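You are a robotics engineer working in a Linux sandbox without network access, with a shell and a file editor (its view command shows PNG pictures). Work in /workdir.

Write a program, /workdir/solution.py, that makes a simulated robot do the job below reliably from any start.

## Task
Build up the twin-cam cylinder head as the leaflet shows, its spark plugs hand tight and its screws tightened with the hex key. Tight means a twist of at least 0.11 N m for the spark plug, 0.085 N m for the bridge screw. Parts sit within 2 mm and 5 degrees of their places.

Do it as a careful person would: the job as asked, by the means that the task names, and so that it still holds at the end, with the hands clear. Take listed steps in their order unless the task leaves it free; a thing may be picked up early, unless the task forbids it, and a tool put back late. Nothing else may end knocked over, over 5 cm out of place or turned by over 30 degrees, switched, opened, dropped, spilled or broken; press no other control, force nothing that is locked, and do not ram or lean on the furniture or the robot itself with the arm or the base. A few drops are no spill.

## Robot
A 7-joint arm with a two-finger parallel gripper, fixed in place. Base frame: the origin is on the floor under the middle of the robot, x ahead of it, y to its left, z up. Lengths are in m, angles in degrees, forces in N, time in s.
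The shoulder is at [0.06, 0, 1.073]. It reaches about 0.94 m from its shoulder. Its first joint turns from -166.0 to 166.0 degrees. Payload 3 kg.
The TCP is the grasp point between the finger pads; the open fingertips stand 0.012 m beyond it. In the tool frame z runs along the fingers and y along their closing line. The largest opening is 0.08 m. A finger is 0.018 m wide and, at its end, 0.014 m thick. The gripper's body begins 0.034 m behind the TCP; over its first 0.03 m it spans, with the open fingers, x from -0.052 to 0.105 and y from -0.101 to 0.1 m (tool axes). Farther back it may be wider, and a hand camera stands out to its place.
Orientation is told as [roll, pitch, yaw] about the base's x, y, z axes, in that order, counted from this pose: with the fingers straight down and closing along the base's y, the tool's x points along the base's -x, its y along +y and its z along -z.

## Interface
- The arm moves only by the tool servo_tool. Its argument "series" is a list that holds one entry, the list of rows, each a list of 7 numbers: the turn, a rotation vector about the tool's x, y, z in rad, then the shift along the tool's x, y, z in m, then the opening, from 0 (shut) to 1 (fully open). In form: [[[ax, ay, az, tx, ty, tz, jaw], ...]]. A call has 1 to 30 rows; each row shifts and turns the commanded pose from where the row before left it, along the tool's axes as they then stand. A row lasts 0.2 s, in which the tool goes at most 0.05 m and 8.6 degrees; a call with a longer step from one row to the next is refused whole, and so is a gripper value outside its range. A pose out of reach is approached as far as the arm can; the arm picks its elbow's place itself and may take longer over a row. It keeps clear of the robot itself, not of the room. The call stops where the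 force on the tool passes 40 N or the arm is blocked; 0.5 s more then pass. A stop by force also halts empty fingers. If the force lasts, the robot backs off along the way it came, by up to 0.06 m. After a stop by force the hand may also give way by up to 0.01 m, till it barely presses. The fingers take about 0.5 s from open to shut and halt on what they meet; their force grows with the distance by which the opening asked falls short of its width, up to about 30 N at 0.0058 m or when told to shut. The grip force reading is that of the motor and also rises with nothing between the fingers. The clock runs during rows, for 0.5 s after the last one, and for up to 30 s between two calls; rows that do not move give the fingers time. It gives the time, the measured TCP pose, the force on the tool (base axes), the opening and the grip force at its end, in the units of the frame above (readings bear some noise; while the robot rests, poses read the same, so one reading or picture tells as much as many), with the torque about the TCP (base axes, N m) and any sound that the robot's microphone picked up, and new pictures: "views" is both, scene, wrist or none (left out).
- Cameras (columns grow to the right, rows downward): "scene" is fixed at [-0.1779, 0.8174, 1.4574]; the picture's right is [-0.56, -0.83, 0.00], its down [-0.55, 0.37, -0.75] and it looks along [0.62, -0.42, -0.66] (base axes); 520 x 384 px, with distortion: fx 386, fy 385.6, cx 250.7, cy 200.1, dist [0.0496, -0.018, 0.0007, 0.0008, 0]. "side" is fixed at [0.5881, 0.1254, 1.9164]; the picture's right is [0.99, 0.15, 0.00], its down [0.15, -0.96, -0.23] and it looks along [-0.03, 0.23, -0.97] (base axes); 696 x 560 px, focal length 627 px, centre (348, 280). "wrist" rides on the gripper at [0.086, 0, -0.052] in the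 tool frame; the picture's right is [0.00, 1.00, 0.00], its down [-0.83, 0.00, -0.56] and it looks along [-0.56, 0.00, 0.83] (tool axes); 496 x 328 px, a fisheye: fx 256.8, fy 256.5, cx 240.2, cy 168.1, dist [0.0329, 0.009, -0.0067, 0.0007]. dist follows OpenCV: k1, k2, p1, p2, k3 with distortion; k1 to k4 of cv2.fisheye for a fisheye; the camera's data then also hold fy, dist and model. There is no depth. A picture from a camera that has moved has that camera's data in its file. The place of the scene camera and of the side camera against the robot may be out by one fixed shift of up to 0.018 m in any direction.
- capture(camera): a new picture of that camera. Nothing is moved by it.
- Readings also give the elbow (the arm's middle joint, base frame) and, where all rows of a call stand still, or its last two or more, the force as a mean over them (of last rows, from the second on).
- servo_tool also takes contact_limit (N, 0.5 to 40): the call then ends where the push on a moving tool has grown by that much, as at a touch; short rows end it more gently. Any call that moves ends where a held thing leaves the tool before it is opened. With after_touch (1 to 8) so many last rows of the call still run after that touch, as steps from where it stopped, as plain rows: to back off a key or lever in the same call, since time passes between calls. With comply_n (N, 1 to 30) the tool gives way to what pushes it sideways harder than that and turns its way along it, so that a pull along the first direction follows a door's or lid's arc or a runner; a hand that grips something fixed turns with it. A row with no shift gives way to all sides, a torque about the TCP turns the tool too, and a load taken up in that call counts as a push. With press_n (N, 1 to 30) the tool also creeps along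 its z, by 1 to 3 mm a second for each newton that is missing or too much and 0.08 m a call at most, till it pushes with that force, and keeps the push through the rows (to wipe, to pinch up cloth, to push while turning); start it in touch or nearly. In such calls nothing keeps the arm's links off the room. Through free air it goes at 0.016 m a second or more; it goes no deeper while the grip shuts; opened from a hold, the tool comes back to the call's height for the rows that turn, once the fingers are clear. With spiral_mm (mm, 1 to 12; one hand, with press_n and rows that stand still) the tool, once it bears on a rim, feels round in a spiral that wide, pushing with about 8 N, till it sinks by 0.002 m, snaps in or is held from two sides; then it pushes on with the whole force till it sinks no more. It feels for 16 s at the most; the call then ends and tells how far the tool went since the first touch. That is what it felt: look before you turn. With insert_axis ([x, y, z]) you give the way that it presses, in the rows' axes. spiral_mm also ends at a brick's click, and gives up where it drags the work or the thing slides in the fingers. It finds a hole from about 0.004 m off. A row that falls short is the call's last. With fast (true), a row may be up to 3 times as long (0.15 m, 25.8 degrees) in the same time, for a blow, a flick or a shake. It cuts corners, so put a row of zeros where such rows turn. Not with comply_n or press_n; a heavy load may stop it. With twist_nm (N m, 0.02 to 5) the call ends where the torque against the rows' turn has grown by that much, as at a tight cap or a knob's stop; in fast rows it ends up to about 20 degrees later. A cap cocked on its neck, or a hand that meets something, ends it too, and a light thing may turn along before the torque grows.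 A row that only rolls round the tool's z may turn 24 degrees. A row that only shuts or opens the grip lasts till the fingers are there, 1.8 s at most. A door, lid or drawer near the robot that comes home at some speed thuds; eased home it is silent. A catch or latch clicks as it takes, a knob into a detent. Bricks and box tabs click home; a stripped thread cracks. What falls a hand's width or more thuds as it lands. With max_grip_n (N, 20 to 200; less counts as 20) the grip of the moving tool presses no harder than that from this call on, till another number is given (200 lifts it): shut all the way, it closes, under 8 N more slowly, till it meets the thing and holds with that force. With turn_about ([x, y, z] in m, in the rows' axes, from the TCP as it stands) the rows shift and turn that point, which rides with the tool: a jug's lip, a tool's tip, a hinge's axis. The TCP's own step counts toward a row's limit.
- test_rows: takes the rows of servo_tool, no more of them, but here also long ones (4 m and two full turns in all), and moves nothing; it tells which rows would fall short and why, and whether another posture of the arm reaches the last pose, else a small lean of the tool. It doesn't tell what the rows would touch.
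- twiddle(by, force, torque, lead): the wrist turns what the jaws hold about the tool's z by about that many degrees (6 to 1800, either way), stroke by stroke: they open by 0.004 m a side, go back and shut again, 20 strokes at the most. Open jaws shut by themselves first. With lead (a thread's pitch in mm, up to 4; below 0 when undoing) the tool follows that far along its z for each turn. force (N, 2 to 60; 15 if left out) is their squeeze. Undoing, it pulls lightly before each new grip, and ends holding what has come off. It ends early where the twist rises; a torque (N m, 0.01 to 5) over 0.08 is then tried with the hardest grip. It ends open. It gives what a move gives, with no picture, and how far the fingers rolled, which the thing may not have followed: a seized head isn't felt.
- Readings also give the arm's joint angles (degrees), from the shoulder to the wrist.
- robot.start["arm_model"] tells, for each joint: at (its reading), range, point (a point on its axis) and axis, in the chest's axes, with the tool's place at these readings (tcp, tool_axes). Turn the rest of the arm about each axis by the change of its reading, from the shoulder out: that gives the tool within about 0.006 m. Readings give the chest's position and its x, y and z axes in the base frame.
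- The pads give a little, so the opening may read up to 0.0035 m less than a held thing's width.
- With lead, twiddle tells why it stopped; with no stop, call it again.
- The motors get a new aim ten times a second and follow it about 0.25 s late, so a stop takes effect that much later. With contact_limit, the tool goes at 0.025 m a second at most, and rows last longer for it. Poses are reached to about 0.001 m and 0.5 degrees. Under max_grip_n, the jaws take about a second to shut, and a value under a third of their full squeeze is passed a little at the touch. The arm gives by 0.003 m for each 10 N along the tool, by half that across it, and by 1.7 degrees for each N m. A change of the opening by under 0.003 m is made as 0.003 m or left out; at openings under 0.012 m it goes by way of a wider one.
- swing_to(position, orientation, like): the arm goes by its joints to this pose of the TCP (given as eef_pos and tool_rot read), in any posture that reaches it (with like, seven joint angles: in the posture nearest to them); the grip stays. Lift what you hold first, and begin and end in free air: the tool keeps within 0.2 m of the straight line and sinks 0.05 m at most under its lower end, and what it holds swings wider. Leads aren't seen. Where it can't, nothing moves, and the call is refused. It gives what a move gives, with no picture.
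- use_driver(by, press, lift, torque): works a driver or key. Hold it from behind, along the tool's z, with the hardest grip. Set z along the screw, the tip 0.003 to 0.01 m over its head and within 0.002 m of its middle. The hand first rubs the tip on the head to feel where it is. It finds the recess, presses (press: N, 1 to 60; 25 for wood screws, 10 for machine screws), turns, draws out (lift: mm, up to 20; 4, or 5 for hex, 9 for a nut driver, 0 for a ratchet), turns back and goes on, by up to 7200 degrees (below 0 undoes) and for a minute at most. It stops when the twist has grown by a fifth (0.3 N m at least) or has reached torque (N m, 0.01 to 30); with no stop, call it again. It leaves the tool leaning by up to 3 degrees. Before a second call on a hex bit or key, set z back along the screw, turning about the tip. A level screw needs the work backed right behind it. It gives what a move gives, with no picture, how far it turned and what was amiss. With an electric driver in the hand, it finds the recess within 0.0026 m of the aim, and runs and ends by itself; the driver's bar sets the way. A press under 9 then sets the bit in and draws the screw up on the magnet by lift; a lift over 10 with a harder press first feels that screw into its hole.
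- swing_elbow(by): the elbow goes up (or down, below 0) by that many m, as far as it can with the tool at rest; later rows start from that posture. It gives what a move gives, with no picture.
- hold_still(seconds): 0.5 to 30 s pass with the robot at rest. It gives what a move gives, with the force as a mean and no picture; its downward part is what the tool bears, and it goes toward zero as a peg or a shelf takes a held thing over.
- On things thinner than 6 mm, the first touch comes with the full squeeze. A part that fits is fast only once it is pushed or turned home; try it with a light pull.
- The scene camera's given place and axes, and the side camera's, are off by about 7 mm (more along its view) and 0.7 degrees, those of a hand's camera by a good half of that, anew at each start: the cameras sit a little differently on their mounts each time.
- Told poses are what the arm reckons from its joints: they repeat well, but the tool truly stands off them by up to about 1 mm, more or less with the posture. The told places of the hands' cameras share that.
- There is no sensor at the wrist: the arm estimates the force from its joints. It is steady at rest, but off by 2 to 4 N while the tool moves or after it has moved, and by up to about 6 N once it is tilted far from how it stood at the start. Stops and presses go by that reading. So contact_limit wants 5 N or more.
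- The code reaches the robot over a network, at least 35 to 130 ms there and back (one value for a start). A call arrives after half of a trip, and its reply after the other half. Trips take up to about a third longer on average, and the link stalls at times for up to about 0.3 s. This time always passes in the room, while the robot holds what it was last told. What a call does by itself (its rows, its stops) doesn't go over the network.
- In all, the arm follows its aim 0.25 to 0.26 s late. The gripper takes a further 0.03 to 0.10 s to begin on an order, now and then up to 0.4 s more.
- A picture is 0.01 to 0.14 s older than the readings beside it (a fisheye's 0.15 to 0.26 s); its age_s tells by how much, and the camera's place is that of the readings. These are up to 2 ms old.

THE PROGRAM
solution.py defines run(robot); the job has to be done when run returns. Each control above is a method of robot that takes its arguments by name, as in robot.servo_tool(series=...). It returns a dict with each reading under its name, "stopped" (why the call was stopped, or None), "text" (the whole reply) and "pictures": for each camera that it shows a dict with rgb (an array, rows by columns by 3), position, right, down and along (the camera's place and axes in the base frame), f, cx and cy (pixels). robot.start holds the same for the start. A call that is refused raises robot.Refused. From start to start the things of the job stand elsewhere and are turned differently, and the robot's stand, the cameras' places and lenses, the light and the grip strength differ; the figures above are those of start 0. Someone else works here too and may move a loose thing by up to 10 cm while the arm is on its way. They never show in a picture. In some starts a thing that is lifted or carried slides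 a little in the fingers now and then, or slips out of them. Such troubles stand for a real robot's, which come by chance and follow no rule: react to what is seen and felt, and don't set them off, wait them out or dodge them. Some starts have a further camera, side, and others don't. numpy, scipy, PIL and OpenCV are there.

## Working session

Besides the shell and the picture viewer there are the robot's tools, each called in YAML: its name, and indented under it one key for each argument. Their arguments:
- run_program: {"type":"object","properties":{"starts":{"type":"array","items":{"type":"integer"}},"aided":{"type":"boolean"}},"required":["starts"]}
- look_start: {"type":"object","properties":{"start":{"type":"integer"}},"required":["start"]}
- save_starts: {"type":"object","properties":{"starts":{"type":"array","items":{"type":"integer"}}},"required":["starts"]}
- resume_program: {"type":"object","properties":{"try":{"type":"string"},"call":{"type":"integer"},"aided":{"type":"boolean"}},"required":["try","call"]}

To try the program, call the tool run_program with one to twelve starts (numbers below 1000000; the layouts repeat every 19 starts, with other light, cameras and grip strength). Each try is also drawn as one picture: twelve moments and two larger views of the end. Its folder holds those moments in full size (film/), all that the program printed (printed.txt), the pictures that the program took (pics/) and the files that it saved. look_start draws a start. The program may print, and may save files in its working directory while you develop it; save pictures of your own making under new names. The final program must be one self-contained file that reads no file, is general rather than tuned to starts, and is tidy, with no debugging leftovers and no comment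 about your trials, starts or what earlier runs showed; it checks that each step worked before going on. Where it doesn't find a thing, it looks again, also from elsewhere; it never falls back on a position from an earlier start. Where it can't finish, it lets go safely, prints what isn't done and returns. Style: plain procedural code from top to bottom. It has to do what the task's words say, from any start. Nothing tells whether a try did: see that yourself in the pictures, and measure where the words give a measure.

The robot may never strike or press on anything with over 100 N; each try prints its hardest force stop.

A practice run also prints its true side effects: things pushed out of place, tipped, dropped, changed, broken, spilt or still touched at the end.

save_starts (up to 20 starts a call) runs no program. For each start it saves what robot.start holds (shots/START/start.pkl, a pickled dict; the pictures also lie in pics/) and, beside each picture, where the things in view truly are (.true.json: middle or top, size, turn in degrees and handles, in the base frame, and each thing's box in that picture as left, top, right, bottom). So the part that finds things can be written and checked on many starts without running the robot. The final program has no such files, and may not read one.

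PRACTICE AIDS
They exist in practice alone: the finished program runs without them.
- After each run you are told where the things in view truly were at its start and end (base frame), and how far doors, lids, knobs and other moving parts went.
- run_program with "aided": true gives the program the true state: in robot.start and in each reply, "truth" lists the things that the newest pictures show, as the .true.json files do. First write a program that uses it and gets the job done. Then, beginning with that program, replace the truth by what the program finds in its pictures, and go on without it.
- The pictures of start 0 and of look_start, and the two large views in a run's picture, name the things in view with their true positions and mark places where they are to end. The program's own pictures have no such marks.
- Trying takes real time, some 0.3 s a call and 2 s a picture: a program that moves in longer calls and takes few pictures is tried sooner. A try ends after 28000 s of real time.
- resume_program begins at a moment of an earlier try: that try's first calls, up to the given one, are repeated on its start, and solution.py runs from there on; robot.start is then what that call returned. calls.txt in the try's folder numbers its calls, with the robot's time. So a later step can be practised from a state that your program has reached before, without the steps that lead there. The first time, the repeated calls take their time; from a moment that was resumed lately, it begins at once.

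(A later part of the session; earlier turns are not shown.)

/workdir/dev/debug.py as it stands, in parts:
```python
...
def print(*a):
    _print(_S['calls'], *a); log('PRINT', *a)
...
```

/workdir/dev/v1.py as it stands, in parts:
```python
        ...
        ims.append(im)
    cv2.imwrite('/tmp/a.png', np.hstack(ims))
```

run_program:
  starts: [260,261,262,263,264,265,266,267,268,269,270,271]

```text
start 260: the program ran to its end; ended at 2366 s after 595 calls; force stops 0; side effects: none; picture: runs/055_start260/film.png
truly, at the start (base frame, m): large tappet middle [0.49, 0.507, 0.752], turned 161.0 degrees; large tappet middle [0.156, 0.441, 0.752], turned -132.0 degrees; large tappet middle [0.272, 0.236, 0.752], turned -39.0 degrees; large tappet middle [0.066, 0.529, 0.752], turned -6.0 degrees; small tappet middle [-0.006, 0.488, 0.752], turned -30.0 degrees; small tappet middle [0.288, 0.652, 0.752], turned 153.0 degrees; small tappet middle [0.27, 0.352, 0.752], turned -64.0 degrees; small tappet middle [0.186, 0.322, 0.752], turned 42.0 degrees; inlet camshaft middle [0.196, 0.508, 0.776], turned -42.0 degrees; exhaust camshaft middle [0.253, 0.564, 0.776], turned -42.0 degrees; bearing bridge middle [0.6, 0.164, 0.749], turned 7.0 degrees; bearing bridge middle [0.763, 0.197, 0.749], turned 9.0 degrees; spark plug middle [0.376, 0.13, 0.75], turned 29.0 degrees; spark plug middle [0.512, -0.039, 0.75], turned 42.0 degrees; bridge screw middle [0.403, 0.174, 0.744], turned -170.0 degrees; bridge screw middle [0.667, 0.102, 0.744], turned 83.0 degrees
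truly, at the end (base frame, m): large tappet middle [0.455, 0.398, 0.819], turned -103.0 degrees; large tappet middle [0.514, 0.338, 0.819], turned 163.0 degrees; large tappet middle [0.539, 0.313, 0.819], turned -143.0 degrees; large tappet middle [0.48, 0.373, 0.819], turned 159.0 degrees; small tappet middle [0.419, 0.312, 0.819], turned -107.0 degrees; small tappet middle [0.394, 0.337, 0.819], turned 87.0 degrees; small tappet middle [0.453, 0.277, 0.819], turned -49.0 degrees; small tappet middle [0.478, 0.253, 0.819], turned -84.0 degrees; inlet camshaft middle [0.487, 0.365, 0.844], turned -45.0 degrees; exhaust camshaft middle [0.431, 0.3, 0.844], turned -45.0 degrees; bearing bridge middle [0.529, 0.263, 0.853], turned -45.0 degrees; bearing bridge middle [0.404, 0.387, 0.853], turned 135.0 degrees; spark plug middle [0.496, 0.296, 0.848], turned -166.0 degrees; spark plug middle [0.437, 0.355, 0.848], turned 173.0 degrees; bridge screw middle [0.45, 0.433, 0.853], turned -17.0 degrees; bridge screw middle [0.359, 0.342, 0.853], turned -70.0 degrees

start 261: the program ran to its end; ended at 2451 s after 682 calls; force stops 0; side effects: none; picture: runs/055_start261/film.png
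truly, at the start (base frame, m): large tappet middle [0.393, 0.581, 0.752], turned 96.0 degrees; large tappet middle [0.35, 0.314, 0.752], turned 71.0 degrees; large tappet middle [0.341, 0.741, 0.752], turned -120.0 degrees; large tappet middle [0.339, 0.528, 0.752], turned 64.0 degrees; small tappet middle [0.405, 0.7, 0.752], turned -10.0 degrees; small tappet middle [0.704, 0.561, 0.752], turned 20.0 degrees; small tappet middle [0.383, 0.419, 0.752], turned 115.0 degrees; small tappet middle [0.355, 0.625, 0.752], turned -1.0 degrees; inlet camshaft middle [0.532, 0.618, 0.776], turned -85.0 degrees; exhaust camshaft middle [0.612, 0.619, 0.776], turned -85.0 degrees; bearing bridge middle [0.394, -0.196, 0.749], turned 85.0 degrees; bearing bridge middle [0.701, -0.012, 0.749], turned 163.0 degrees; spark plug middle [0.619, 0.112, 0.75], turned -174.0 degrees; spark plug middle [0.387, 0.211, 0.75], turned 90.0 degrees; bridge screw middle [0.718, 0.235, 0.744], turned 21.0 degrees; bridge screw middle [0.481, 0.136, 0.744], turned -171.0 degrees
truly, at the end (base frame, m): large tappet middle [0.603, 0.324, 0.819], turned -15.0 degrees; large tappet middle [0.603, 0.24, 0.819], turned 161.0 degrees; large tappet middle [0.603, 0.275, 0.819], turned 149.0 degrees; large tappet middle [0.603, 0.359, 0.819], turned 54.0 degrees; small tappet middle [0.517, 0.276, 0.819], turned 32.0 degrees; small tappet middle [0.517, 0.24, 0.819], turned 60.0 degrees; small tappet middle [0.517, 0.359, 0.819], turned 115.0 degrees; small tappet middle [0.517, 0.324, 0.819], turned -163.0 degrees; inlet camshaft middle [0.603, 0.313, 0.844], turned -90.0 degrees; exhaust camshaft middle [0.517, 0.308, 0.844], turned -90.0 degrees; bearing bridge middle [0.56, 0.212, 0.853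], turned -90.0 degrees; bearing bridge middle [0.56, 0.388, 0.853], turned 90.0 degrees; spark plug middle [0.56, 0.342, 0.848], turned -119.0 degrees; spark plug middle [0.56, 0.258, 0.848], turned 169.0 degrees; bridge screw middle [0.624, 0.212, 0.853], turned -123.0 degrees; bridge screw middle [0.624, 0.388, 0.853], turned -108.0 degrees

start 262: the program ran to its end; ended at 2388 s after 656 calls; force stops 0; side effects: none; picture: runs/055_start262/film.png
truly, at the start (base frame, m): large tappet middle [0.45, 0.129, 0.752], turned 5.0 degrees; large tappet middle [0.526, 0.06, 0.752], turned 159.0 degrees; large tappet middle [0.538, 0.231, 0.752], turned 114.0 degrees; large tappet middle [0.545, 0.175, 0.752], turned -140.0 degrees; small tappet middle [0.482, -0.075, 0.752], turned 13.0 degrees; small tappet middle [0.5, 0.329, 0.752], turned 117.0 degrees; small tappet middle [0.583, 0.088, 0.752], turned -8.0 degrees; small tappet middle [0.429, -0.251, 0.752], turned 40.0 degrees; inlet camshaft middle [0.645, 0.134, 0.776], turned -89.0 degrees; exhaust camshaft middle [0.83, 0.197, 0.758], turned -94.0 degrees; bearing bridge middle [0.499, -0.196, 0.749], turned 11.0 degrees; bearing bridge middle [0.732, -0.396, 0.749], turned -63.0 degrees; spark plug middle [0.447, -0.446, 0.75], turned -159.0 degrees; spark plug middle [0.61, -0.399, 0.75], turned 8.0 degrees; bridge screw middle [0.659, -0.304, 0.744], turned -163.0 degrees; bridge screw middle [0.83, -0.143, 0.744], turned -78.0 degrees
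truly, at the end (base frame, m): large tappet middle [0.703, -0.091, 0.819], turned 15.0 degrees; large tappet middle [0.703, -0.174, 0.819], turned 117.0 degrees; large tappet middle [0.703, -0.125, 0.819], turned -77.0 degrees; large tappet middle [0.703, -0.209, 0.819], turned -109.0 degrees; small tappet middle [0.617, -0.209, 0.819], turned -57.0 degrees; small tappet middle [0.617, -0.175, 0.819], turned -33.0 degrees; small tappet middle [0.617, -0.091, 0.819], turned -58.0 degrees; small tappet middle [0.617, -0.126, 0.819], turned -127.0 degrees; inlet camshaft middle [0.703, -0.136, 0.844], turned -90.0 degrees; exhaust camshaft middle [0.617, -0.142, 0.844], turned -90.0 degrees; bearing bridge middle [0.66, -0.238, 0.853], turned -90.0 degrees; bearing bridge middle [0.66, -0.062, 0.853], turned -90.0 degrees; spark plug middle [0.66, -0.108, 0.848], turned 13.0 degrees; spark plug middle [0.66, -0.192, 0.848], turned 175.0 degrees; bridge screw middle [0.724, -0.062, 0.853], turned -75.0 degrees; bridge screw middle [0.724, -0.238, 0.853], turned 48.0 degrees

start 263: the program ran to its end; ended at 804 s after 258 calls; force stops 0; side effects: none; picture: runs/055_start263/film.png
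truly, at the start (base frame, m): large tappet middle [0.229, 0.493, 0.752], turned -58.0 degrees; large tappet middle [0.148, 0.494, 0.752], turned 127.0 degrees; large tappet middle [0.439, 0.178, 0.752], turned 142.0 degrees; large tappet middle [0.305, 0.513, 0.752], turned 67.0 degrees; small tappet middle [0.466, 0.259, 0.752], turned -177.0 degrees; small tappet middle [0.409, 0.412, 0.752], turned 77.0 degrees; small tappet middle [0.342, 0.312, 0.752], turned -109.0 degrees; small tappet middle [0.234, 0.608, 0.752], turned 56.0 degrees; inlet camshaft middle [0.404, 0.55, 0.776], turned -28.0 degrees; exhaust camshaft middle [0.447, 0.618, 0.776], turned -28.0 degrees; bearing bridge middle [0.811, 0.313, 0.749], turned 46.0 degrees; bearing bridge middle [0.766, 0.136, 0.749], turned 27.0 degrees; spark plug middle [0.884, 0.177, 0.75], turned -122.0 degrees; spark plug middle [0.743, 0.269, 0.75], turned 125.0 degrees; bridge screw middle [0.491, 0.195, 0.744], turned -94.0 degrees; bridge screw middle [0.47, 0.315, 0.748], turned -10.0 degrees
truly, at the end (base frame, m): large tappet middle [0.229, 0.493, 0.752], turned -58.0 degrees; large tappet middle [0.148, 0.494, 0.752], turned 127.0 degrees; large tappet middle [0.439, 0.178, 0.752], turned 142.0 degrees; large tappet middle [0.305, 0.513, 0.752], turned 67.0 degrees; small tappet middle [0.466, 0.259, 0.752], turned -177.0 degrees; small tappet middle [0.409, 0.412, 0.752], turned 77.0 degrees; small tappet middle [0.342, 0.312, 0.752], turned -109.0 degrees; small tappet middle [0.234, 0.608, 0.752], turned 56.0 degrees; inlet camshaft middle [0.404, 0.55, 0.776], turned -28.0 degrees; exhaust camshaft middle [0.447, 0.618, 0.776], turned -28.0 degrees; bearing bridge middle [0.811, 0.313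, 0.749], turned 46.0 degrees; bearing bridge middle [0.766, 0.136, 0.749], turned 27.0 degrees; spark plug middle [0.578, 0.355, 0.848], turned -86.0 degrees; spark plug middle [0.693, 0.319, 0.828], turned 109.0 degrees; bridge screw middle [0.491, 0.195, 0.744], turned -94.0 degrees; bridge screw middle [0.47, 0.315, 0.748], turned -10.0 degrees
Trying again: the arm did not get there: stopped in row 2: the held thing left the tool; the commanded pose is now the measured one
Trying again: the plug has slipped out of the fingers
Trying again: the plug has slipped out of the fingers
Stopped: no plug is to be found
Not done: plug, 1 not fitted and 0 not known to be tight
Not done: large tappet, 4 not fitted and 0 not known to be tight
Not done: small tappet, 4 not fitted and 0 not known to be tight
Not done: inlet cam, 1 not fitted and 0 not known to be tight
Not done: exhaust cam, 1 not fitted and 0 not known to be tight
Not done: bridge, 2 not fitted and 0 not known to be tight
Not done: screw, 4 not fitted and 0 not known to be tight

start 264: the program ran to its end; ended at 2147 s after 579 calls; force stops 1, the hardest at 40 N; side effects: none; picture: runs/055_start264/film.png
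truly, at the start (base frame, m): large tappet middle [0.135, 0.526, 0.752], turned -132.0 degrees; large tappet middle [0.048, 0.518, 0.752], turned -93.0 degrees; large tappet middle [-0.056, 0.599, 0.752], turned -40.0 degrees; large tappet middle [0.335, 0.8, 0.752], turned -174.0 degrees; small tappet middle [0.066, 0.62, 0.752], turned 123.0 degrees; small tappet middle [0.309, 0.609, 0.752], turned -87.0 degrees; small tappet middle [0.137, 0.455, 0.752], turned 6.0 degrees; small tappet middle [0.26, 0.366, 0.752], turned -162.0 degrees; inlet camshaft middle [0.155, 0.669, 0.776], turned -42.0 degrees; exhaust camshaft middle [0.212, 0.725, 0.776], turned -42.0 degrees; bearing bridge middle [0.583, 0.302, 0.749], turned 118.0 degrees; bearing bridge middle [0.546, 0.195, 0.749], turned -131.0 degrees; spark plug middle [0.356, 0.279, 0.75], turned 79.0 degrees; spark plug middle [0.639, 0.069, 0.75], turned 179.0 degrees; bridge screw middle [0.754, 0.294, 0.744], turned -136.0 degrees; bridge screw middle [0.295, 0.255, 0.744], turned -111.0 degrees
truly, at the end (base frame, m): large tappet middle [0.409, 0.515, 0.819], turned 14.0 degrees; large tappet middle [0.444, 0.48, 0.819], turned -97.0 degrees; large tappet middle [0.384, 0.54, 0.819], turned 47.0 degrees; large tappet middle [0.469, 0.455, 0.819], turned -108.0 degrees; small tappet middle [0.348, 0.454, 0.819], turned -4.0 degrees; small tappet middle [0.408, 0.394, 0.819], turned 139.0 degrees; small tappet middle [0.323, 0.478, 0.819], turned 20.0 degrees; small tappet middle [0.382, 0.419, 0.819], turned -8.0 degrees; inlet camshaft middle [0.416, 0.507, 0.844], turned -45.0 degrees; exhaust camshaft middle [0.36, 0.442, 0.844], turned -45.0 degrees; bearing bridge middle [0.458, 0.405,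 0.853], turned -45.0 degrees; bearing bridge middle [0.334, 0.529, 0.853], turned 135.0 degrees; spark plug middle [0.426, 0.437, 0.848], turned -160.0 degrees; spark plug middle [0.366, 0.497, 0.848], turned -31.0 degrees; bridge screw middle [0.288, 0.484, 0.853], turned -119.0 degrees; bridge screw middle [0.379, 0.574, 0.853], turned 159.0 degrees

start 265: the program ran to its end; ended at 2469 s after 670 calls; force stops 0; side effects: none; picture: runs/055_start265/film.png
truly, at the start (base frame, m): large tappet middle [0.921, 0.118, 0.752], turned 145.0 degrees; large tappet middle [0.576, -0.002, 0.752], turned 156.0 degrees; large tappet middle [0.584, 0.168, 0.752], turned 69.0 degrees; large tappet middle [0.842, -0.01, 0.752], turned -91.0 degrees; small tappet middle [0.492, 0.157, 0.752], turned 54.0 degrees; small tappet middle [0.589, 0.114, 0.752], turned 85.0 degrees; small tappet middle [0.492, -0.016, 0.752], turned -83.0 degrees; small tappet middle [0.499, 0.271, 0.752], turned -91.0 degrees; inlet camshaft middle [0.69, 0.188, 0.776], turned -90.0 degrees; exhaust camshaft middle [0.58, 0.339, 0.758], turned -80.0 degrees; bearing bridge middle [0.744, -0.281, 0.749], turned 88.0 degrees; bearing bridge middle [0.56, -0.162, 0.749], turned 156.0 degrees; spark plug middle [0.481, -0.331, 0.75], turned -25.0 degrees; spark plug middle [0.545, -0.557, 0.75], turned -141.0 degrees; bridge screw middle [0.725, -0.382, 0.744], turned -34.0 degrees; bridge screw middle [0.497, -0.448, 0.744], turned -167.0 degrees
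truly, at the end (base frame, m): large tappet middle [0.753, -0.125, 0.819], turned -55.0 degrees; large tappet middle [0.753, -0.076, 0.819], turned -54.0 degrees; large tappet middle [0.753, -0.04, 0.819], turned -1.0 degrees; large tappet middle [0.753, -0.16, 0.819], turned -139.0 degrees; small tappet middle [0.667, -0.125, 0.819], turned 126.0 degrees; small tappet middle [0.667, -0.075, 0.819], turned 173.0 degrees; small tappet middle [0.667, -0.041, 0.819], turned -53.0 degrees; small tappet middle [0.667, -0.16, 0.819], turned 81.0 degrees; inlet camshaft middle [0.753, -0.086, 0.844], turned -90.0 degrees; exhaust camshaft middle [0.667, -0.092, 0.844], turned -90.0 degrees; bearing bridge middle [0.71, -0.188, 0.853], turned 90.0 degrees; bearing bridge middle [0.71, -0.012, 0.853], turned 90.0 degrees; spark plug middle [0.71, -0.058, 0.848], turned 125.0 degrees; spark plug middle [0.71, -0.142, 0.848], turned 171.0 degrees; bridge screw middle [0.646, -0.012, 0.853], turned -176.0 degrees; bridge screw middle [0.774, -0.012, 0.853], turned -107.0 degrees

start 266: the program ran to its end; ended at 3107 s after 832 calls; force stops 0; side effects: none; picture: runs/055_start266/film.png
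truly, at the start (base frame, m): large tappet middle [0.404, 0.539, 0.752], turned -155.0 degrees; large tappet middle [0.351, 0.584, 0.752], turned -72.0 degrees; large tappet middle [0.489, 0.376, 0.752], turned 19.0 degrees; large tappet middle [0.26, 0.649, 0.752], turned 178.0 degrees; small tappet middle [0.361, 0.445, 0.752], turned -87.0 degrees; small tappet middle [0.471, 0.293, 0.752], turned -98.0 degrees; small tappet middle [0.419, 0.474, 0.752], turned 132.0 degrees; small tappet middle [0.214, 0.744, 0.752], turned -170.0 degrees; inlet camshaft middle [0.407, 0.655, 0.776], turned -40.0 degrees; exhaust camshaft middle [0.462, 0.713, 0.776], turned -40.0 degrees; bearing bridge middle [0.791, 0.272, 0.749], turned 74.0 degrees; bearing bridge middle [0.925, 0.088, 0.749], turned -130.0 degrees; spark plug middle [0.543, 0.181, 0.75], turned 136.0 degrees; spark plug middle [0.739, 0.202, 0.75], turned -145.0 degrees; bridge screw middle [0.803, 0.447, 0.744], turned 114.0 degrees; bridge screw middle [0.672, 0.107, 0.744], turned 27.0 degrees
truly, at the end (base frame, m): large tappet middle [0.691, 0.445, 0.819], turned 150.0 degrees; large tappet middle [0.632, 0.504, 0.819], turned -136.0 degrees; large tappet middle [0.716, 0.42, 0.819], turned 165.0 degrees; large tappet middle [0.656, 0.479, 0.819], turned 143.0 degrees; small tappet middle [0.596, 0.418, 0.819], turned 78.0 degrees; small tappet middle [0.571, 0.443, 0.819], turned -62.0 degrees; small tappet middle [0.63, 0.384, 0.819], turned 17.0 degrees; small tappet middle [0.655, 0.359, 0.819], turned 125.0 degrees; inlet camshaft middle [0.664, 0.471, 0.844], turned -45.0 degrees; exhaust camshaft middle [0.608, 0.406, 0.844], turned -45.0 degrees; bearing bridge middle [0.581, 0.494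, 0.853], turned -45.0 degrees; bearing bridge middle [0.706, 0.369, 0.853], turned 135.0 degrees; spark plug middle [0.614, 0.461, 0.848], turned 174.0 degrees; spark plug middle [0.673, 0.402, 0.848], turned -165.0 degrees; bridge screw middle [0.751, 0.414, 0.853], turned -155.0 degrees; bridge screw middle [0.536, 0.448, 0.853], turned -100.0 degrees

start 267: the program ran to its end; ended at 2437 s after 673 calls; force stops 0; side effects: none; picture: runs/055_start267/film.png
truly, at the start (base frame, m): large tappet middle [0.366, 0.365, 0.752], turned 148.0 degrees; large tappet middle [0.199, 0.619, 0.752], turned -76.0 degrees; large tappet middle [0.184, 0.526, 0.752], turned 27.0 degrees; large tappet middle [0.358, 0.572, 0.752], turned -173.0 degrees; small tappet middle [0.273, 0.396, 0.752], turned 69.0 degrees; small tappet middle [0.434, 0.261, 0.752], turned -97.0 degrees; small tappet middle [0.414, 0.506, 0.752], turned -99.0 degrees; small tappet middle [0.253, 0.474, 0.752], turned 162.0 degrees; inlet camshaft middle [0.429, 0.639, 0.776], turned -40.0 degrees; exhaust camshaft middle [0.485, 0.696, 0.776], turned -40.0 degrees; bearing bridge middle [0.731, 0.227, 0.749], turned 134.0 degrees; bearing bridge middle [0.819, 0.243, 0.749], turned -52.0 degrees; spark plug middle [0.819, 0.377, 0.75], turned -96.0 degrees; spark plug middle [0.503, 0.229, 0.75], turned 114.0 degrees; bridge screw middle [0.449, 0.349, 0.744], turned -117.0 degrees; bridge screw middle [0.573, 0.118, 0.744], turned 125.0 degrees
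truly, at the end (base frame, m): large tappet middle [0.68, 0.384, 0.819], turned -46.0 degrees; large tappet middle [0.656, 0.41, 0.819], turned -111.0 degrees; large tappet middle [0.621, 0.444, 0.819], turned -150.0 degrees; large tappet middle [0.596, 0.469, 0.819], turned -89.0 degrees; small tappet middle [0.56, 0.383, 0.819], turned -146.0 degrees; small tappet middle [0.595, 0.348, 0.819], turned 170.0 degrees; small tappet middle [0.62, 0.324, 0.819], turned 4.0 degrees; small tappet middle [0.535, 0.408, 0.819], turned 146.0 degrees; inlet camshaft middle [0.629, 0.436, 0.844], turned -45.0 degrees; exhaust camshaft middle [0.572, 0.371, 0.844], turned -45.0 degrees; bearing bridge middle [0.546, 0.458, 0.853], turned 135.0 degrees; bearing bridge middle [0.67, 0.334, 0.853], turned -45.0 degrees; spark plug middle [0.638, 0.367, 0.848], turned -134.0 degrees; spark plug middle [0.578, 0.426, 0.848], turned 164.0 degrees; bridge screw middle [0.625, 0.289, 0.853], turned -137.0 degrees; bridge screw middle [0.591, 0.504, 0.853], turned 113.0 degrees
Trying again: the bridge has slid in the fingers

start 268: the program ran to its end; ended at 3694 s after 931 calls; force stops 2, the hardest at 58 N; side effects: none; picture: runs/055_start268/film.png
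truly, at the start (base frame, m): large tappet middle [0.574, 0.169, 0.752], turned -38.0 degrees; large tappet middle [0.496, 0.015, 0.752], turned 67.0 degrees; large tappet middle [0.548, 0.299, 0.752], turned 24.0 degrees; large tappet middle [0.485, 0.118, 0.752], turned 28.0 degrees; small tappet middle [0.718, 0.321, 0.752], turned -123.0 degrees; small tappet middle [0.463, -0.135, 0.752], turned -45.0 degrees; small tappet middle [0.55, 0.041, 0.752], turned 28.0 degrees; small tappet middle [0.524, -0.124, 0.752], turned 35.0 degrees; inlet camshaft middle [0.677, 0.13, 0.776], turned -102.0 degrees; exhaust camshaft middle [0.754, 0.108, 0.776], turned -102.0 degrees; bearing bridge middle [0.471, -0.232, 0.749], turned 63.0 degrees; bearing bridge middle [0.647, -0.388, 0.749], turned -73.0 degrees; spark plug middle [0.654, -0.633, 0.75], turned -103.0 degrees; spark plug middle [0.706, -0.297, 0.75], turned -107.0 degrees; bridge screw middle [0.601, -0.452, 0.744], turned 108.0 degrees; bridge screw middle [0.442, -0.559, 0.744], turned 105.0 degrees
truly, at the end (base frame, m): large tappet middle [0.703, -0.175, 0.819], turned -163.0 degrees; large tappet middle [0.703, -0.125, 0.819], turned 1.0 degrees; large tappet middle [0.703, -0.209, 0.819], turned 116.0 degrees; large tappet middle [0.703, -0.091, 0.819], turned 18.0 degrees; small tappet middle [0.617, -0.174, 0.819], turned -91.0 degrees; small tappet middle [0.617, -0.091, 0.819], turned -164.0 degrees; small tappet middle [0.617, -0.126, 0.819], turned 157.0 degrees; small tappet middle [0.617, -0.21, 0.819], turned 96.0 degrees; inlet camshaft middle [0.703, -0.136, 0.844], turned -90.0 degrees; exhaust camshaft middle [0.617, -0.142, 0.844], turned -90.0 degrees; bearing bridge middle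 [0.66, -0.062, 0.853], turned -90.0 degrees; bearing bridge middle [0.66, -0.238, 0.853], turned -90.0 degrees; spark plug middle [0.66, -0.108, 0.848], turned -119.0 degrees; spark plug middle [0.66, -0.192, 0.848], turned -89.0 degrees; bridge screw middle [0.724, -0.062, 0.853], turned -76.0 degrees; bridge screw middle [0.596, -0.062, 0.853], turned 174.0 degrees
Trying again: the large tappet has slipped out of the fingers
Trying again: the arm did not get there: stopped in row 6: the force on the tool passed its limit at 51 N (the readings are from after the stop); the commanded pose is now the measured one
Trying again: the key has slipped out of the fingers
Trying again: the arm did not get there: stopped in row 4: the held thing left the tool; the commanded pose is now the measured one

start 269: the program ran to its end; ended at 2843 s after 727 calls; force stops 0; side effects: none; picture: runs/055_start269/film.png
truly, at the start (base frame, m): large tappet middle [0.527, 0.426, 0.752], turned -138.0 degrees; large tappet middle [0.495, 0.291, 0.752], turned 83.0 degrees; large tappet middle [0.531, 0.23, 0.752], turned 154.0 degrees; large tappet middle [0.539, 0.355, 0.752], turned -178.0 degrees; small tappet middle [0.469, 0.191, 0.752], turned 174.0 degrees; small tappet middle [0.689, 0.407, 0.752], turned -86.0 degrees; small tappet middle [0.42, 0.192, 0.752], turned -83.0 degrees; small tappet middle [0.541, 0.495, 0.752], turned 117.0 degrees; inlet camshaft middle [0.49, 0.039, 0.759], turned 88.0 degrees; exhaust camshaft middle [0.761, 0.251, 0.776], turned -103.0 degrees; bearing bridge middle [0.676, -0.292, 0.749], turned -105.0 degrees; bearing bridge middle [0.726, -0.226, 0.749], turned 78.0 degrees; spark plug middle [0.545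, -0.041, 0.75], turned -19.0 degrees; spark plug middle [0.599, -0.194, 0.75], turned 7.0 degrees; bridge screw middle [0.429, -0.112, 0.744], turned -172.0 degrees; bridge screw middle [0.667, -0.143, 0.744], turned 104.0 degrees
truly, at the end (base frame, m): large tappet middle [0.703, 0.024, 0.819], turned -68.0 degrees; large tappet middle [0.703, 0.059, 0.819], turned 13.0 degrees; large tappet middle [0.703, -0.06, 0.819], turned -136.0 degrees; large tappet middle [0.703, -0.024, 0.819], turned 83.0 degrees; small tappet middle [0.617, -0.06, 0.819], turned -76.0 degrees; small tappet middle [0.617, -0.025, 0.819], turned 74.0 degrees; small tappet middle [0.617, 0.024, 0.819], turned 178.0 degrees; small tappet middle [0.617, 0.059, 0.819], turned 18.0 degrees; inlet camshaft middle [0.703, 0.014, 0.844], turned -90.0 degrees; exhaust camshaft middle [0.617, 0.007, 0.844], turned -90.0 degrees; bearing bridge middle [0.66, 0.088, 0.853], turned 90.0 degrees; bearing bridge middle [0.66, -0.088, 0.853], turned 89.0 degrees; spark plug middle [0.66, -0.042, 0.848], turned 50.0 degrees; spark plug middle [0.66, 0.042, 0.848], turned -102.0 degrees; bridge screw middle [0.596, 0.088, 0.853], turned -152.0 degrees; bridge screw middle [0.724, -0.088, 0.853], turned 86.0 degrees
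Trying again: the screw has slid in the fingers

start 270: the program ran to its end; ended at 3178 s after 876 calls; force stops 1, the hardest at 40 N; side effects: none; picture: runs/055_start270/film.png
truly, at the start (base frame, m): large tappet middle [0.247, 0.514, 0.752], turned 118.0 degrees; large tappet middle [0.357, 0.166, 0.752], turned 91.0 degrees; large tappet middle [0.298, 0.244, 0.752], turned 130.0 degrees; large tappet middle [0.447, 0.033, 0.752], turned -43.0 degrees; small tappet middle [0.257, 0.335, 0.752], turned -64.0 degrees; small tappet middle [0.445, 0.281, 0.752], turned 146.0 degrees; small tappet middle [0.343, 0.373, 0.752], turned 21.0 degrees; small tappet middle [0.348, 0.268, 0.752], turned -93.0 degrees; inlet camshaft middle [0.509, 0.291, 0.759], turned -136.0 degrees; exhaust camshaft middle [0.473, 0.485, 0.776], turned -44.0 degrees; bearing bridge middle [0.579, -0.093, 0.749], turned -125.0 degrees; bearing bridge middle [0.804, 0.039, 0.749], turned -57.0 degrees; spark plug middle [0.905, -0.17, 0.75], turned 9.0 degrees; spark plug middle [0.538, 0.081, 0.75], turned -54.0 degrees; bridge screw middle [0.736, 0.265, 0.744], turned 17.0 degrees; bridge screw middle [0.76, 0.074, 0.744], turned -25.0 degrees
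truly, at the end (base frame, m): large tappet middle [0.596, 0.256, 0.819], turned -153.0 degrees; large tappet middle [0.656, 0.197, 0.819], turned -174.0 degrees; large tappet middle [0.681, 0.172, 0.819], turned -15.0 degrees; large tappet middle [0.621, 0.231, 0.819], turned -126.0 degrees; small tappet middle [0.561, 0.171, 0.819], turned -99.0 degrees; small tappet middle [0.62, 0.111, 0.819], turned -48.0 degrees; small tappet middle [0.536, 0.196, 0.819], turned -25.0 degrees; small tappet middle [0.595, 0.136, 0.819], turned 4.0 degrees; inlet camshaft middle [0.629, 0.224, 0.844], turned -45.0 degrees; exhaust camshaft middle [0.572, 0.159, 0.844], turned -45.0 degrees; bearing bridge middle [0.546, 0.246, 0.853], turned -46.0 degrees; bearing bridge middle [0.67, 0.122, 0.853], turned -45.0 degrees; spark plug middle [0.638, 0.154, 0.848], turned -34.0 degrees; spark plug middle [0.578, 0.214, 0.848], turned 176.0 degrees; bridge screw middle [0.625, 0.076, 0.853], turned -132.0 degrees; bridge screw middle [0.591, 0.291, 0.853], turned -23.0 degrees
Trying again: the arm did not get there: stopped in row 4: the held thing left the tool; the commanded pose is now the measured one
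Trying again: the inlet cam has slipped out of the fingers
Trying again: the screw has slipped out of the fingers

start 271: the program ran to its end; ended at 2623 s after 721 calls; force stops 0; side effects: none; picture: runs/055_start271/film.png
truly, at the start (base frame, m): large tappet middle [0.164, 0.689, 0.752], turned 18.0 degrees; large tappet middle [0.081, 0.703, 0.752], turned -157.0 degrees; large tappet middle [0.141, 0.765, 0.752], turned 60.0 degrees; large tappet middle [0.161, 0.573, 0.752], turned -133.0 degrees; small tappet middle [0.322, 0.38, 0.752], turned 39.0 degrees; small tappet middle [0.273, 0.588, 0.752], turned -98.0 degrees; small tappet middle [0.038, 0.665, 0.752], turned 115.0 degrees; small tappet middle [0.242, 0.524, 0.752], turned -25.0 degrees; inlet camshaft middle [0.279, 0.753, 0.776], turned -56.0 degrees; exhaust camshaft middle [0.349, 0.793, 0.776], turned -56.0 degrees; bearing bridge middle [0.626, 0.398, 0.749], turned -30.0 degrees; bearing bridge middle [0.665, 0.252, 0.749], turned -121.0 degrees; spark plug middle [0.734, 0.438, 0.75], turned 53.0 degrees; spark plug middle [0.416, 0.361, 0.75], turned 75.0 degrees; bridge screw middle [0.346, 0.622, 0.744], turned -177.0 degrees; bridge screw middle [0.292, 0.491, 0.744], turned -155.0 degrees
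truly, at the end (base frame, m): large tappet middle [0.455, 0.61, 0.819], turned -38.0 degrees; large tappet middle [0.514, 0.55, 0.819], turned -120.0 degrees; large tappet middle [0.539, 0.526, 0.819], turned 115.0 degrees; large tappet middle [0.48, 0.585, 0.819], turned 32.0 degrees; small tappet middle [0.419, 0.525, 0.819], turned -166.0 degrees; small tappet middle [0.453, 0.49, 0.819], turned 118.0 degrees; small tappet middle [0.394, 0.549, 0.819], turned 109.0 degrees; small tappet middle [0.478, 0.465, 0.819], turned -132.0 degrees; inlet camshaft middle [0.487, 0.577, 0.844], turned -45.0 degrees; exhaust camshaft middle [0.431, 0.512, 0.844], turned -45.0 degrees; bearing bridge middle [0.405, 0.599, 0.853], turned -45.0 degrees; bearing bridge middle [0.529, 0.475, 0.853], turned -45.0 degrees; spark plug middle [0.496, 0.508, 0.848], turned -43.0 degrees; spark plug middle [0.437, 0.567, 0.848], turned -80.0 degrees; bridge screw middle [0.574, 0.52, 0.853], turned -86.0 degrees; bridge screw middle [0.45, 0.645, 0.853], turned 90.0 degrees
Trying again: the plug has slipped out of the fingers
Trying again: the screw has slipped out of the fingers
```

```bash
cd /workdir; cmp solution.py /tmp/solution_055.py && echo same; ls runs | tail -15; ls runs/055_start263 runs/055_start263/film; ls runs/055_start263/pics | tail -70 | tr '\n' ' '; cat runs/055_start263/calls.txt | sed -n 100,175p | tr '\n' ';'
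```

```text
same
053_start258
053_start259
054_start250
055_start260
055_start261
055_start262
055_start263
055_start264
055_start265
055_start266
055_start267
055_start268
055_start269
055_start270
055_start271
runs/055_start263:
calls.txt
film
film.png
pics
printed.txt
solution.py

runs/055_start263/film:
00_0s.png
01_27s.png
02_55s.png
03_81s.png
04_111s.png
05_170s.png
06_218s.png
07_272s.png
08_447s.png
09_539s.png
10_681s.png
11_804s.png
220_wrist.json 220_wrist.png 222_wrist.json 222_wrist.png 224_wrist.json 224_wrist.png 226_wrist.json 226_wrist.png 229_wrist.json 229_wrist.png 231_wrist.json 231_wrist.png 234_wrist.json 234_wrist.png 236_wrist.json 236_wrist.png 238_wrist.json 238_wrist.png 240_wrist.json 240_wrist.png 242_wrist.json 242_wrist.png 244_wrist.json 244_wrist.png 248_wrist.json 248_wrist.png 250_wrist.json 250_wrist.png 252_wrist.json 252_wrist.png 254_wrist.json 254_wrist.png 256_wrist.json 256_wrist.png 258_wrist.json 258_wrist.png 260_wrist.json 260_wrist.png 262_wrist.json 262_wrist.png 266_wrist.json 266_wrist.png 269_wrist.json 269_wrist.png 271_wrist.json 271_wrist.png 273_wrist.json 273_wrist.png 275_wrist.json 275_wrist.png 277_wrist.json 277_wrist.png 279_wrist.json 279_wrist.png 281_wrist.json 281_wrist.png 285_wrist.json 285_wrist.png 287_wrist.json 287_wrist.png 289_wrist.json 289_wrist.png 291_wrist.json 291_wrist.png 293_wrist.json 293_wrist.png 295_wrist.json 295_wrist.png 297_wrist.json 297_wrist.png 100 267.0 s servo_tool;101 268.9 s servo_tool;102 272.1 s servo_tool;103 273.6 s servo_tool;104 277.2 s servo_tool;105 338.3 s twiddle;106 401.3 s twiddle;107 402.8 s servo_tool;108 404.2 s servo_tool;109 405.9 s servo_tool;110 417.3 s servo_tool;111 418.3 s servo_tool;112 419.7 s servo_tool;113 420.6 s servo_tool;114 424.0 s servo_tool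;115 425.5 s servo_tool;116 426.5 s servo_tool;117 428.5 s servo_tool;118 430.1 s servo_tool;119 434.5 s servo_tool;120 435.6 s servo_tool;121 441.9 s servo_tool;122 442.9 s servo_tool;123 446.9 s servo_tool;124 448.0 s servo_tool;125 460.0 s servo_tool;126 461.0 s servo_tool;127 462.6 s servo_tool;128 463.6 s servo_tool;129 467.1 s servo_tool;130 468.5 s servo_tool;131 469.6 s servo_tool;132 475.1 s servo_tool;133 478.1 s servo_tool;134 479.6 s servo_tool;135 480.9 s servo_tool;136 484.0 s servo_tool;137 485.7 s servo_tool;138 491.9 s servo_tool;139 493.0 s servo_tool;140 497.1 s servo_tool;141 498.1 s servo_tool;142 506.9 s servo_tool;143 508.0 s servo_tool;144 509.0 s servo_tool;145 510.8 s servo_tool;146 511.6 s servo_tool;147 515.1 s servo_tool;148 516.6 s servo_tool;149 517.6 s servo_tool;150 524.3 s servo_tool;151 525.8 s servo_tool;152 530.7 s servo_tool;153 532.6 s servo_tool;154 538.8 s servo_tool;155 539.9 s servo_tool;156 543.9 s servo_tool;157 544.9 s servo_tool;158 550.8 s servo_tool;159 551.9 s servo_tool;160 554.7 s servo_tool;161 555.8 s servo_tool;162 562.8 s servo_tool;163 563.9 s servo_tool;164 564.9 s servo_tool;165 567.5 s servo_tool;166 568.5 s servo_tool;167 574.9 s servo_tool;168 575.9 s servo_tool;169 582.2 s servo_tool;170 583.2 s servo_tool;171 587.3 s servo_tool;172 588.3 s servo_tool;173 594.4 s servo_tool;174 595.4 s servo_tool;175 598.0 s servo_tool;
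```

View /workdir/runs/055_start263/film.png

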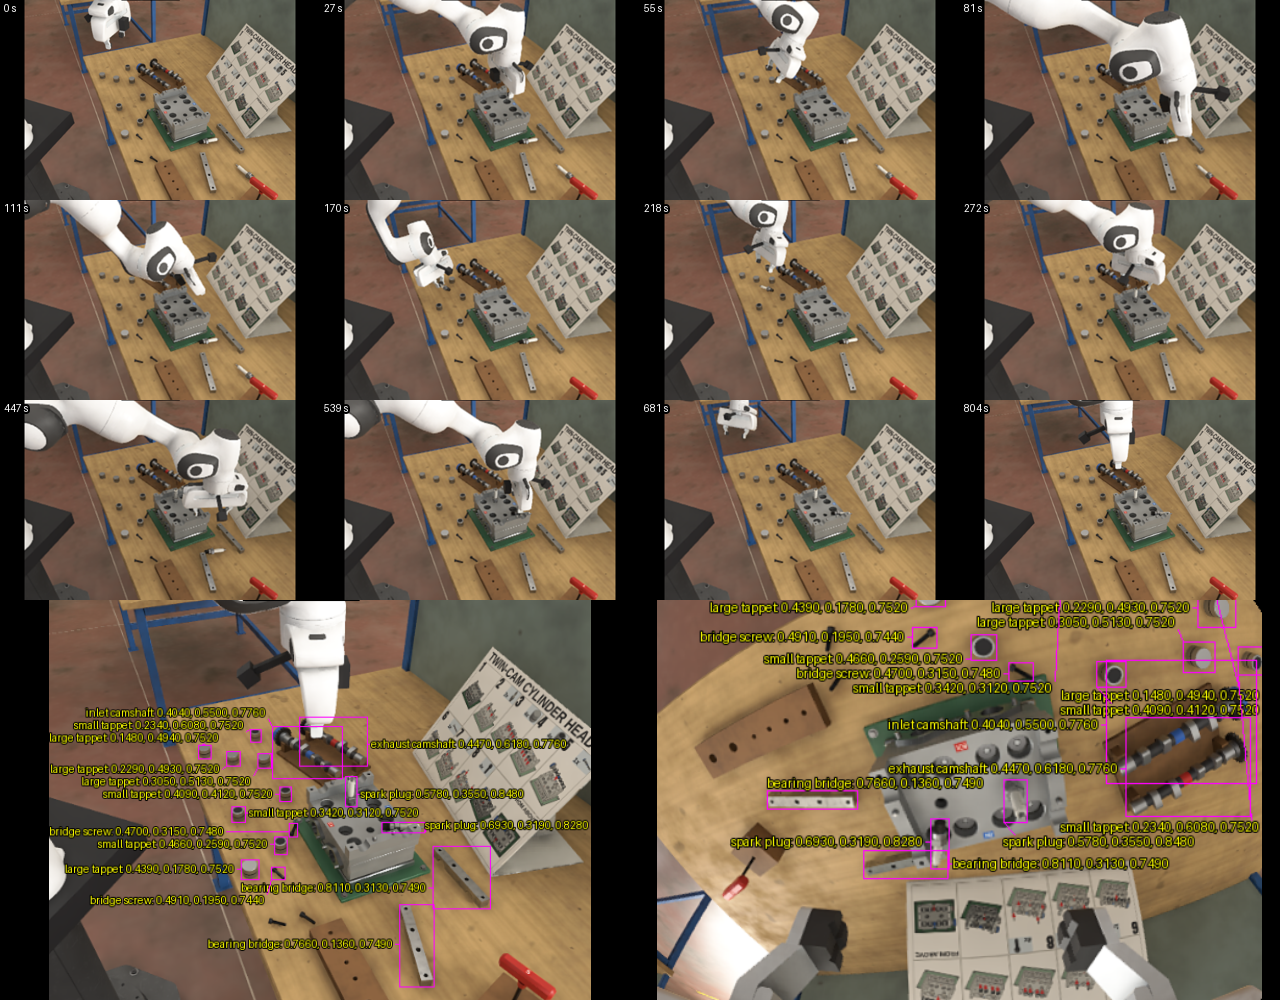

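```bash
cd /workdir; python3 - <<'E'
import cv2, glob, numpy as np
ims=[]
for s in [260,261,262,264,265,266,267,268,269,270,271]:
    f=sorted(glob.glob('runs/055_start%d/film/11_*'%s))[0]
    im=cv2.imread(f); cv2.putText(im,str(s),(5,20),0,0.6,(0,255,255),2); ims.append(im)
print(ims[0].shape)
ims.append(0*ims[0])
cv2.imwrite('/tmp/a.png',np.vstack([np.hstack(ims[i:i+3]) for i in range(0,12,3)]))
ims=[]
for f in sorted(glob.glob('runs/055_start263/pics/*wrist.png')):
    n=int(f.split('/')[-1][:3])
    if 160<=n<=200:
        im=np.ascontiguousarray(cv2.imread(f)[::-1,::-1]); cv2.putText(im,str(n),(5,20),0,0.6,(0,255,255),2); ims.append(im)
ims=ims[:12]; ims+= [0*ims[0]]*(-len(ims)%3)
cv2.imwrite('/tmp/b.png',np.vstack([np.hstack(ims[i:i+3]) for i in range(0,len(ims),3)]))
E
```

```text
(400, 640, 3)
```

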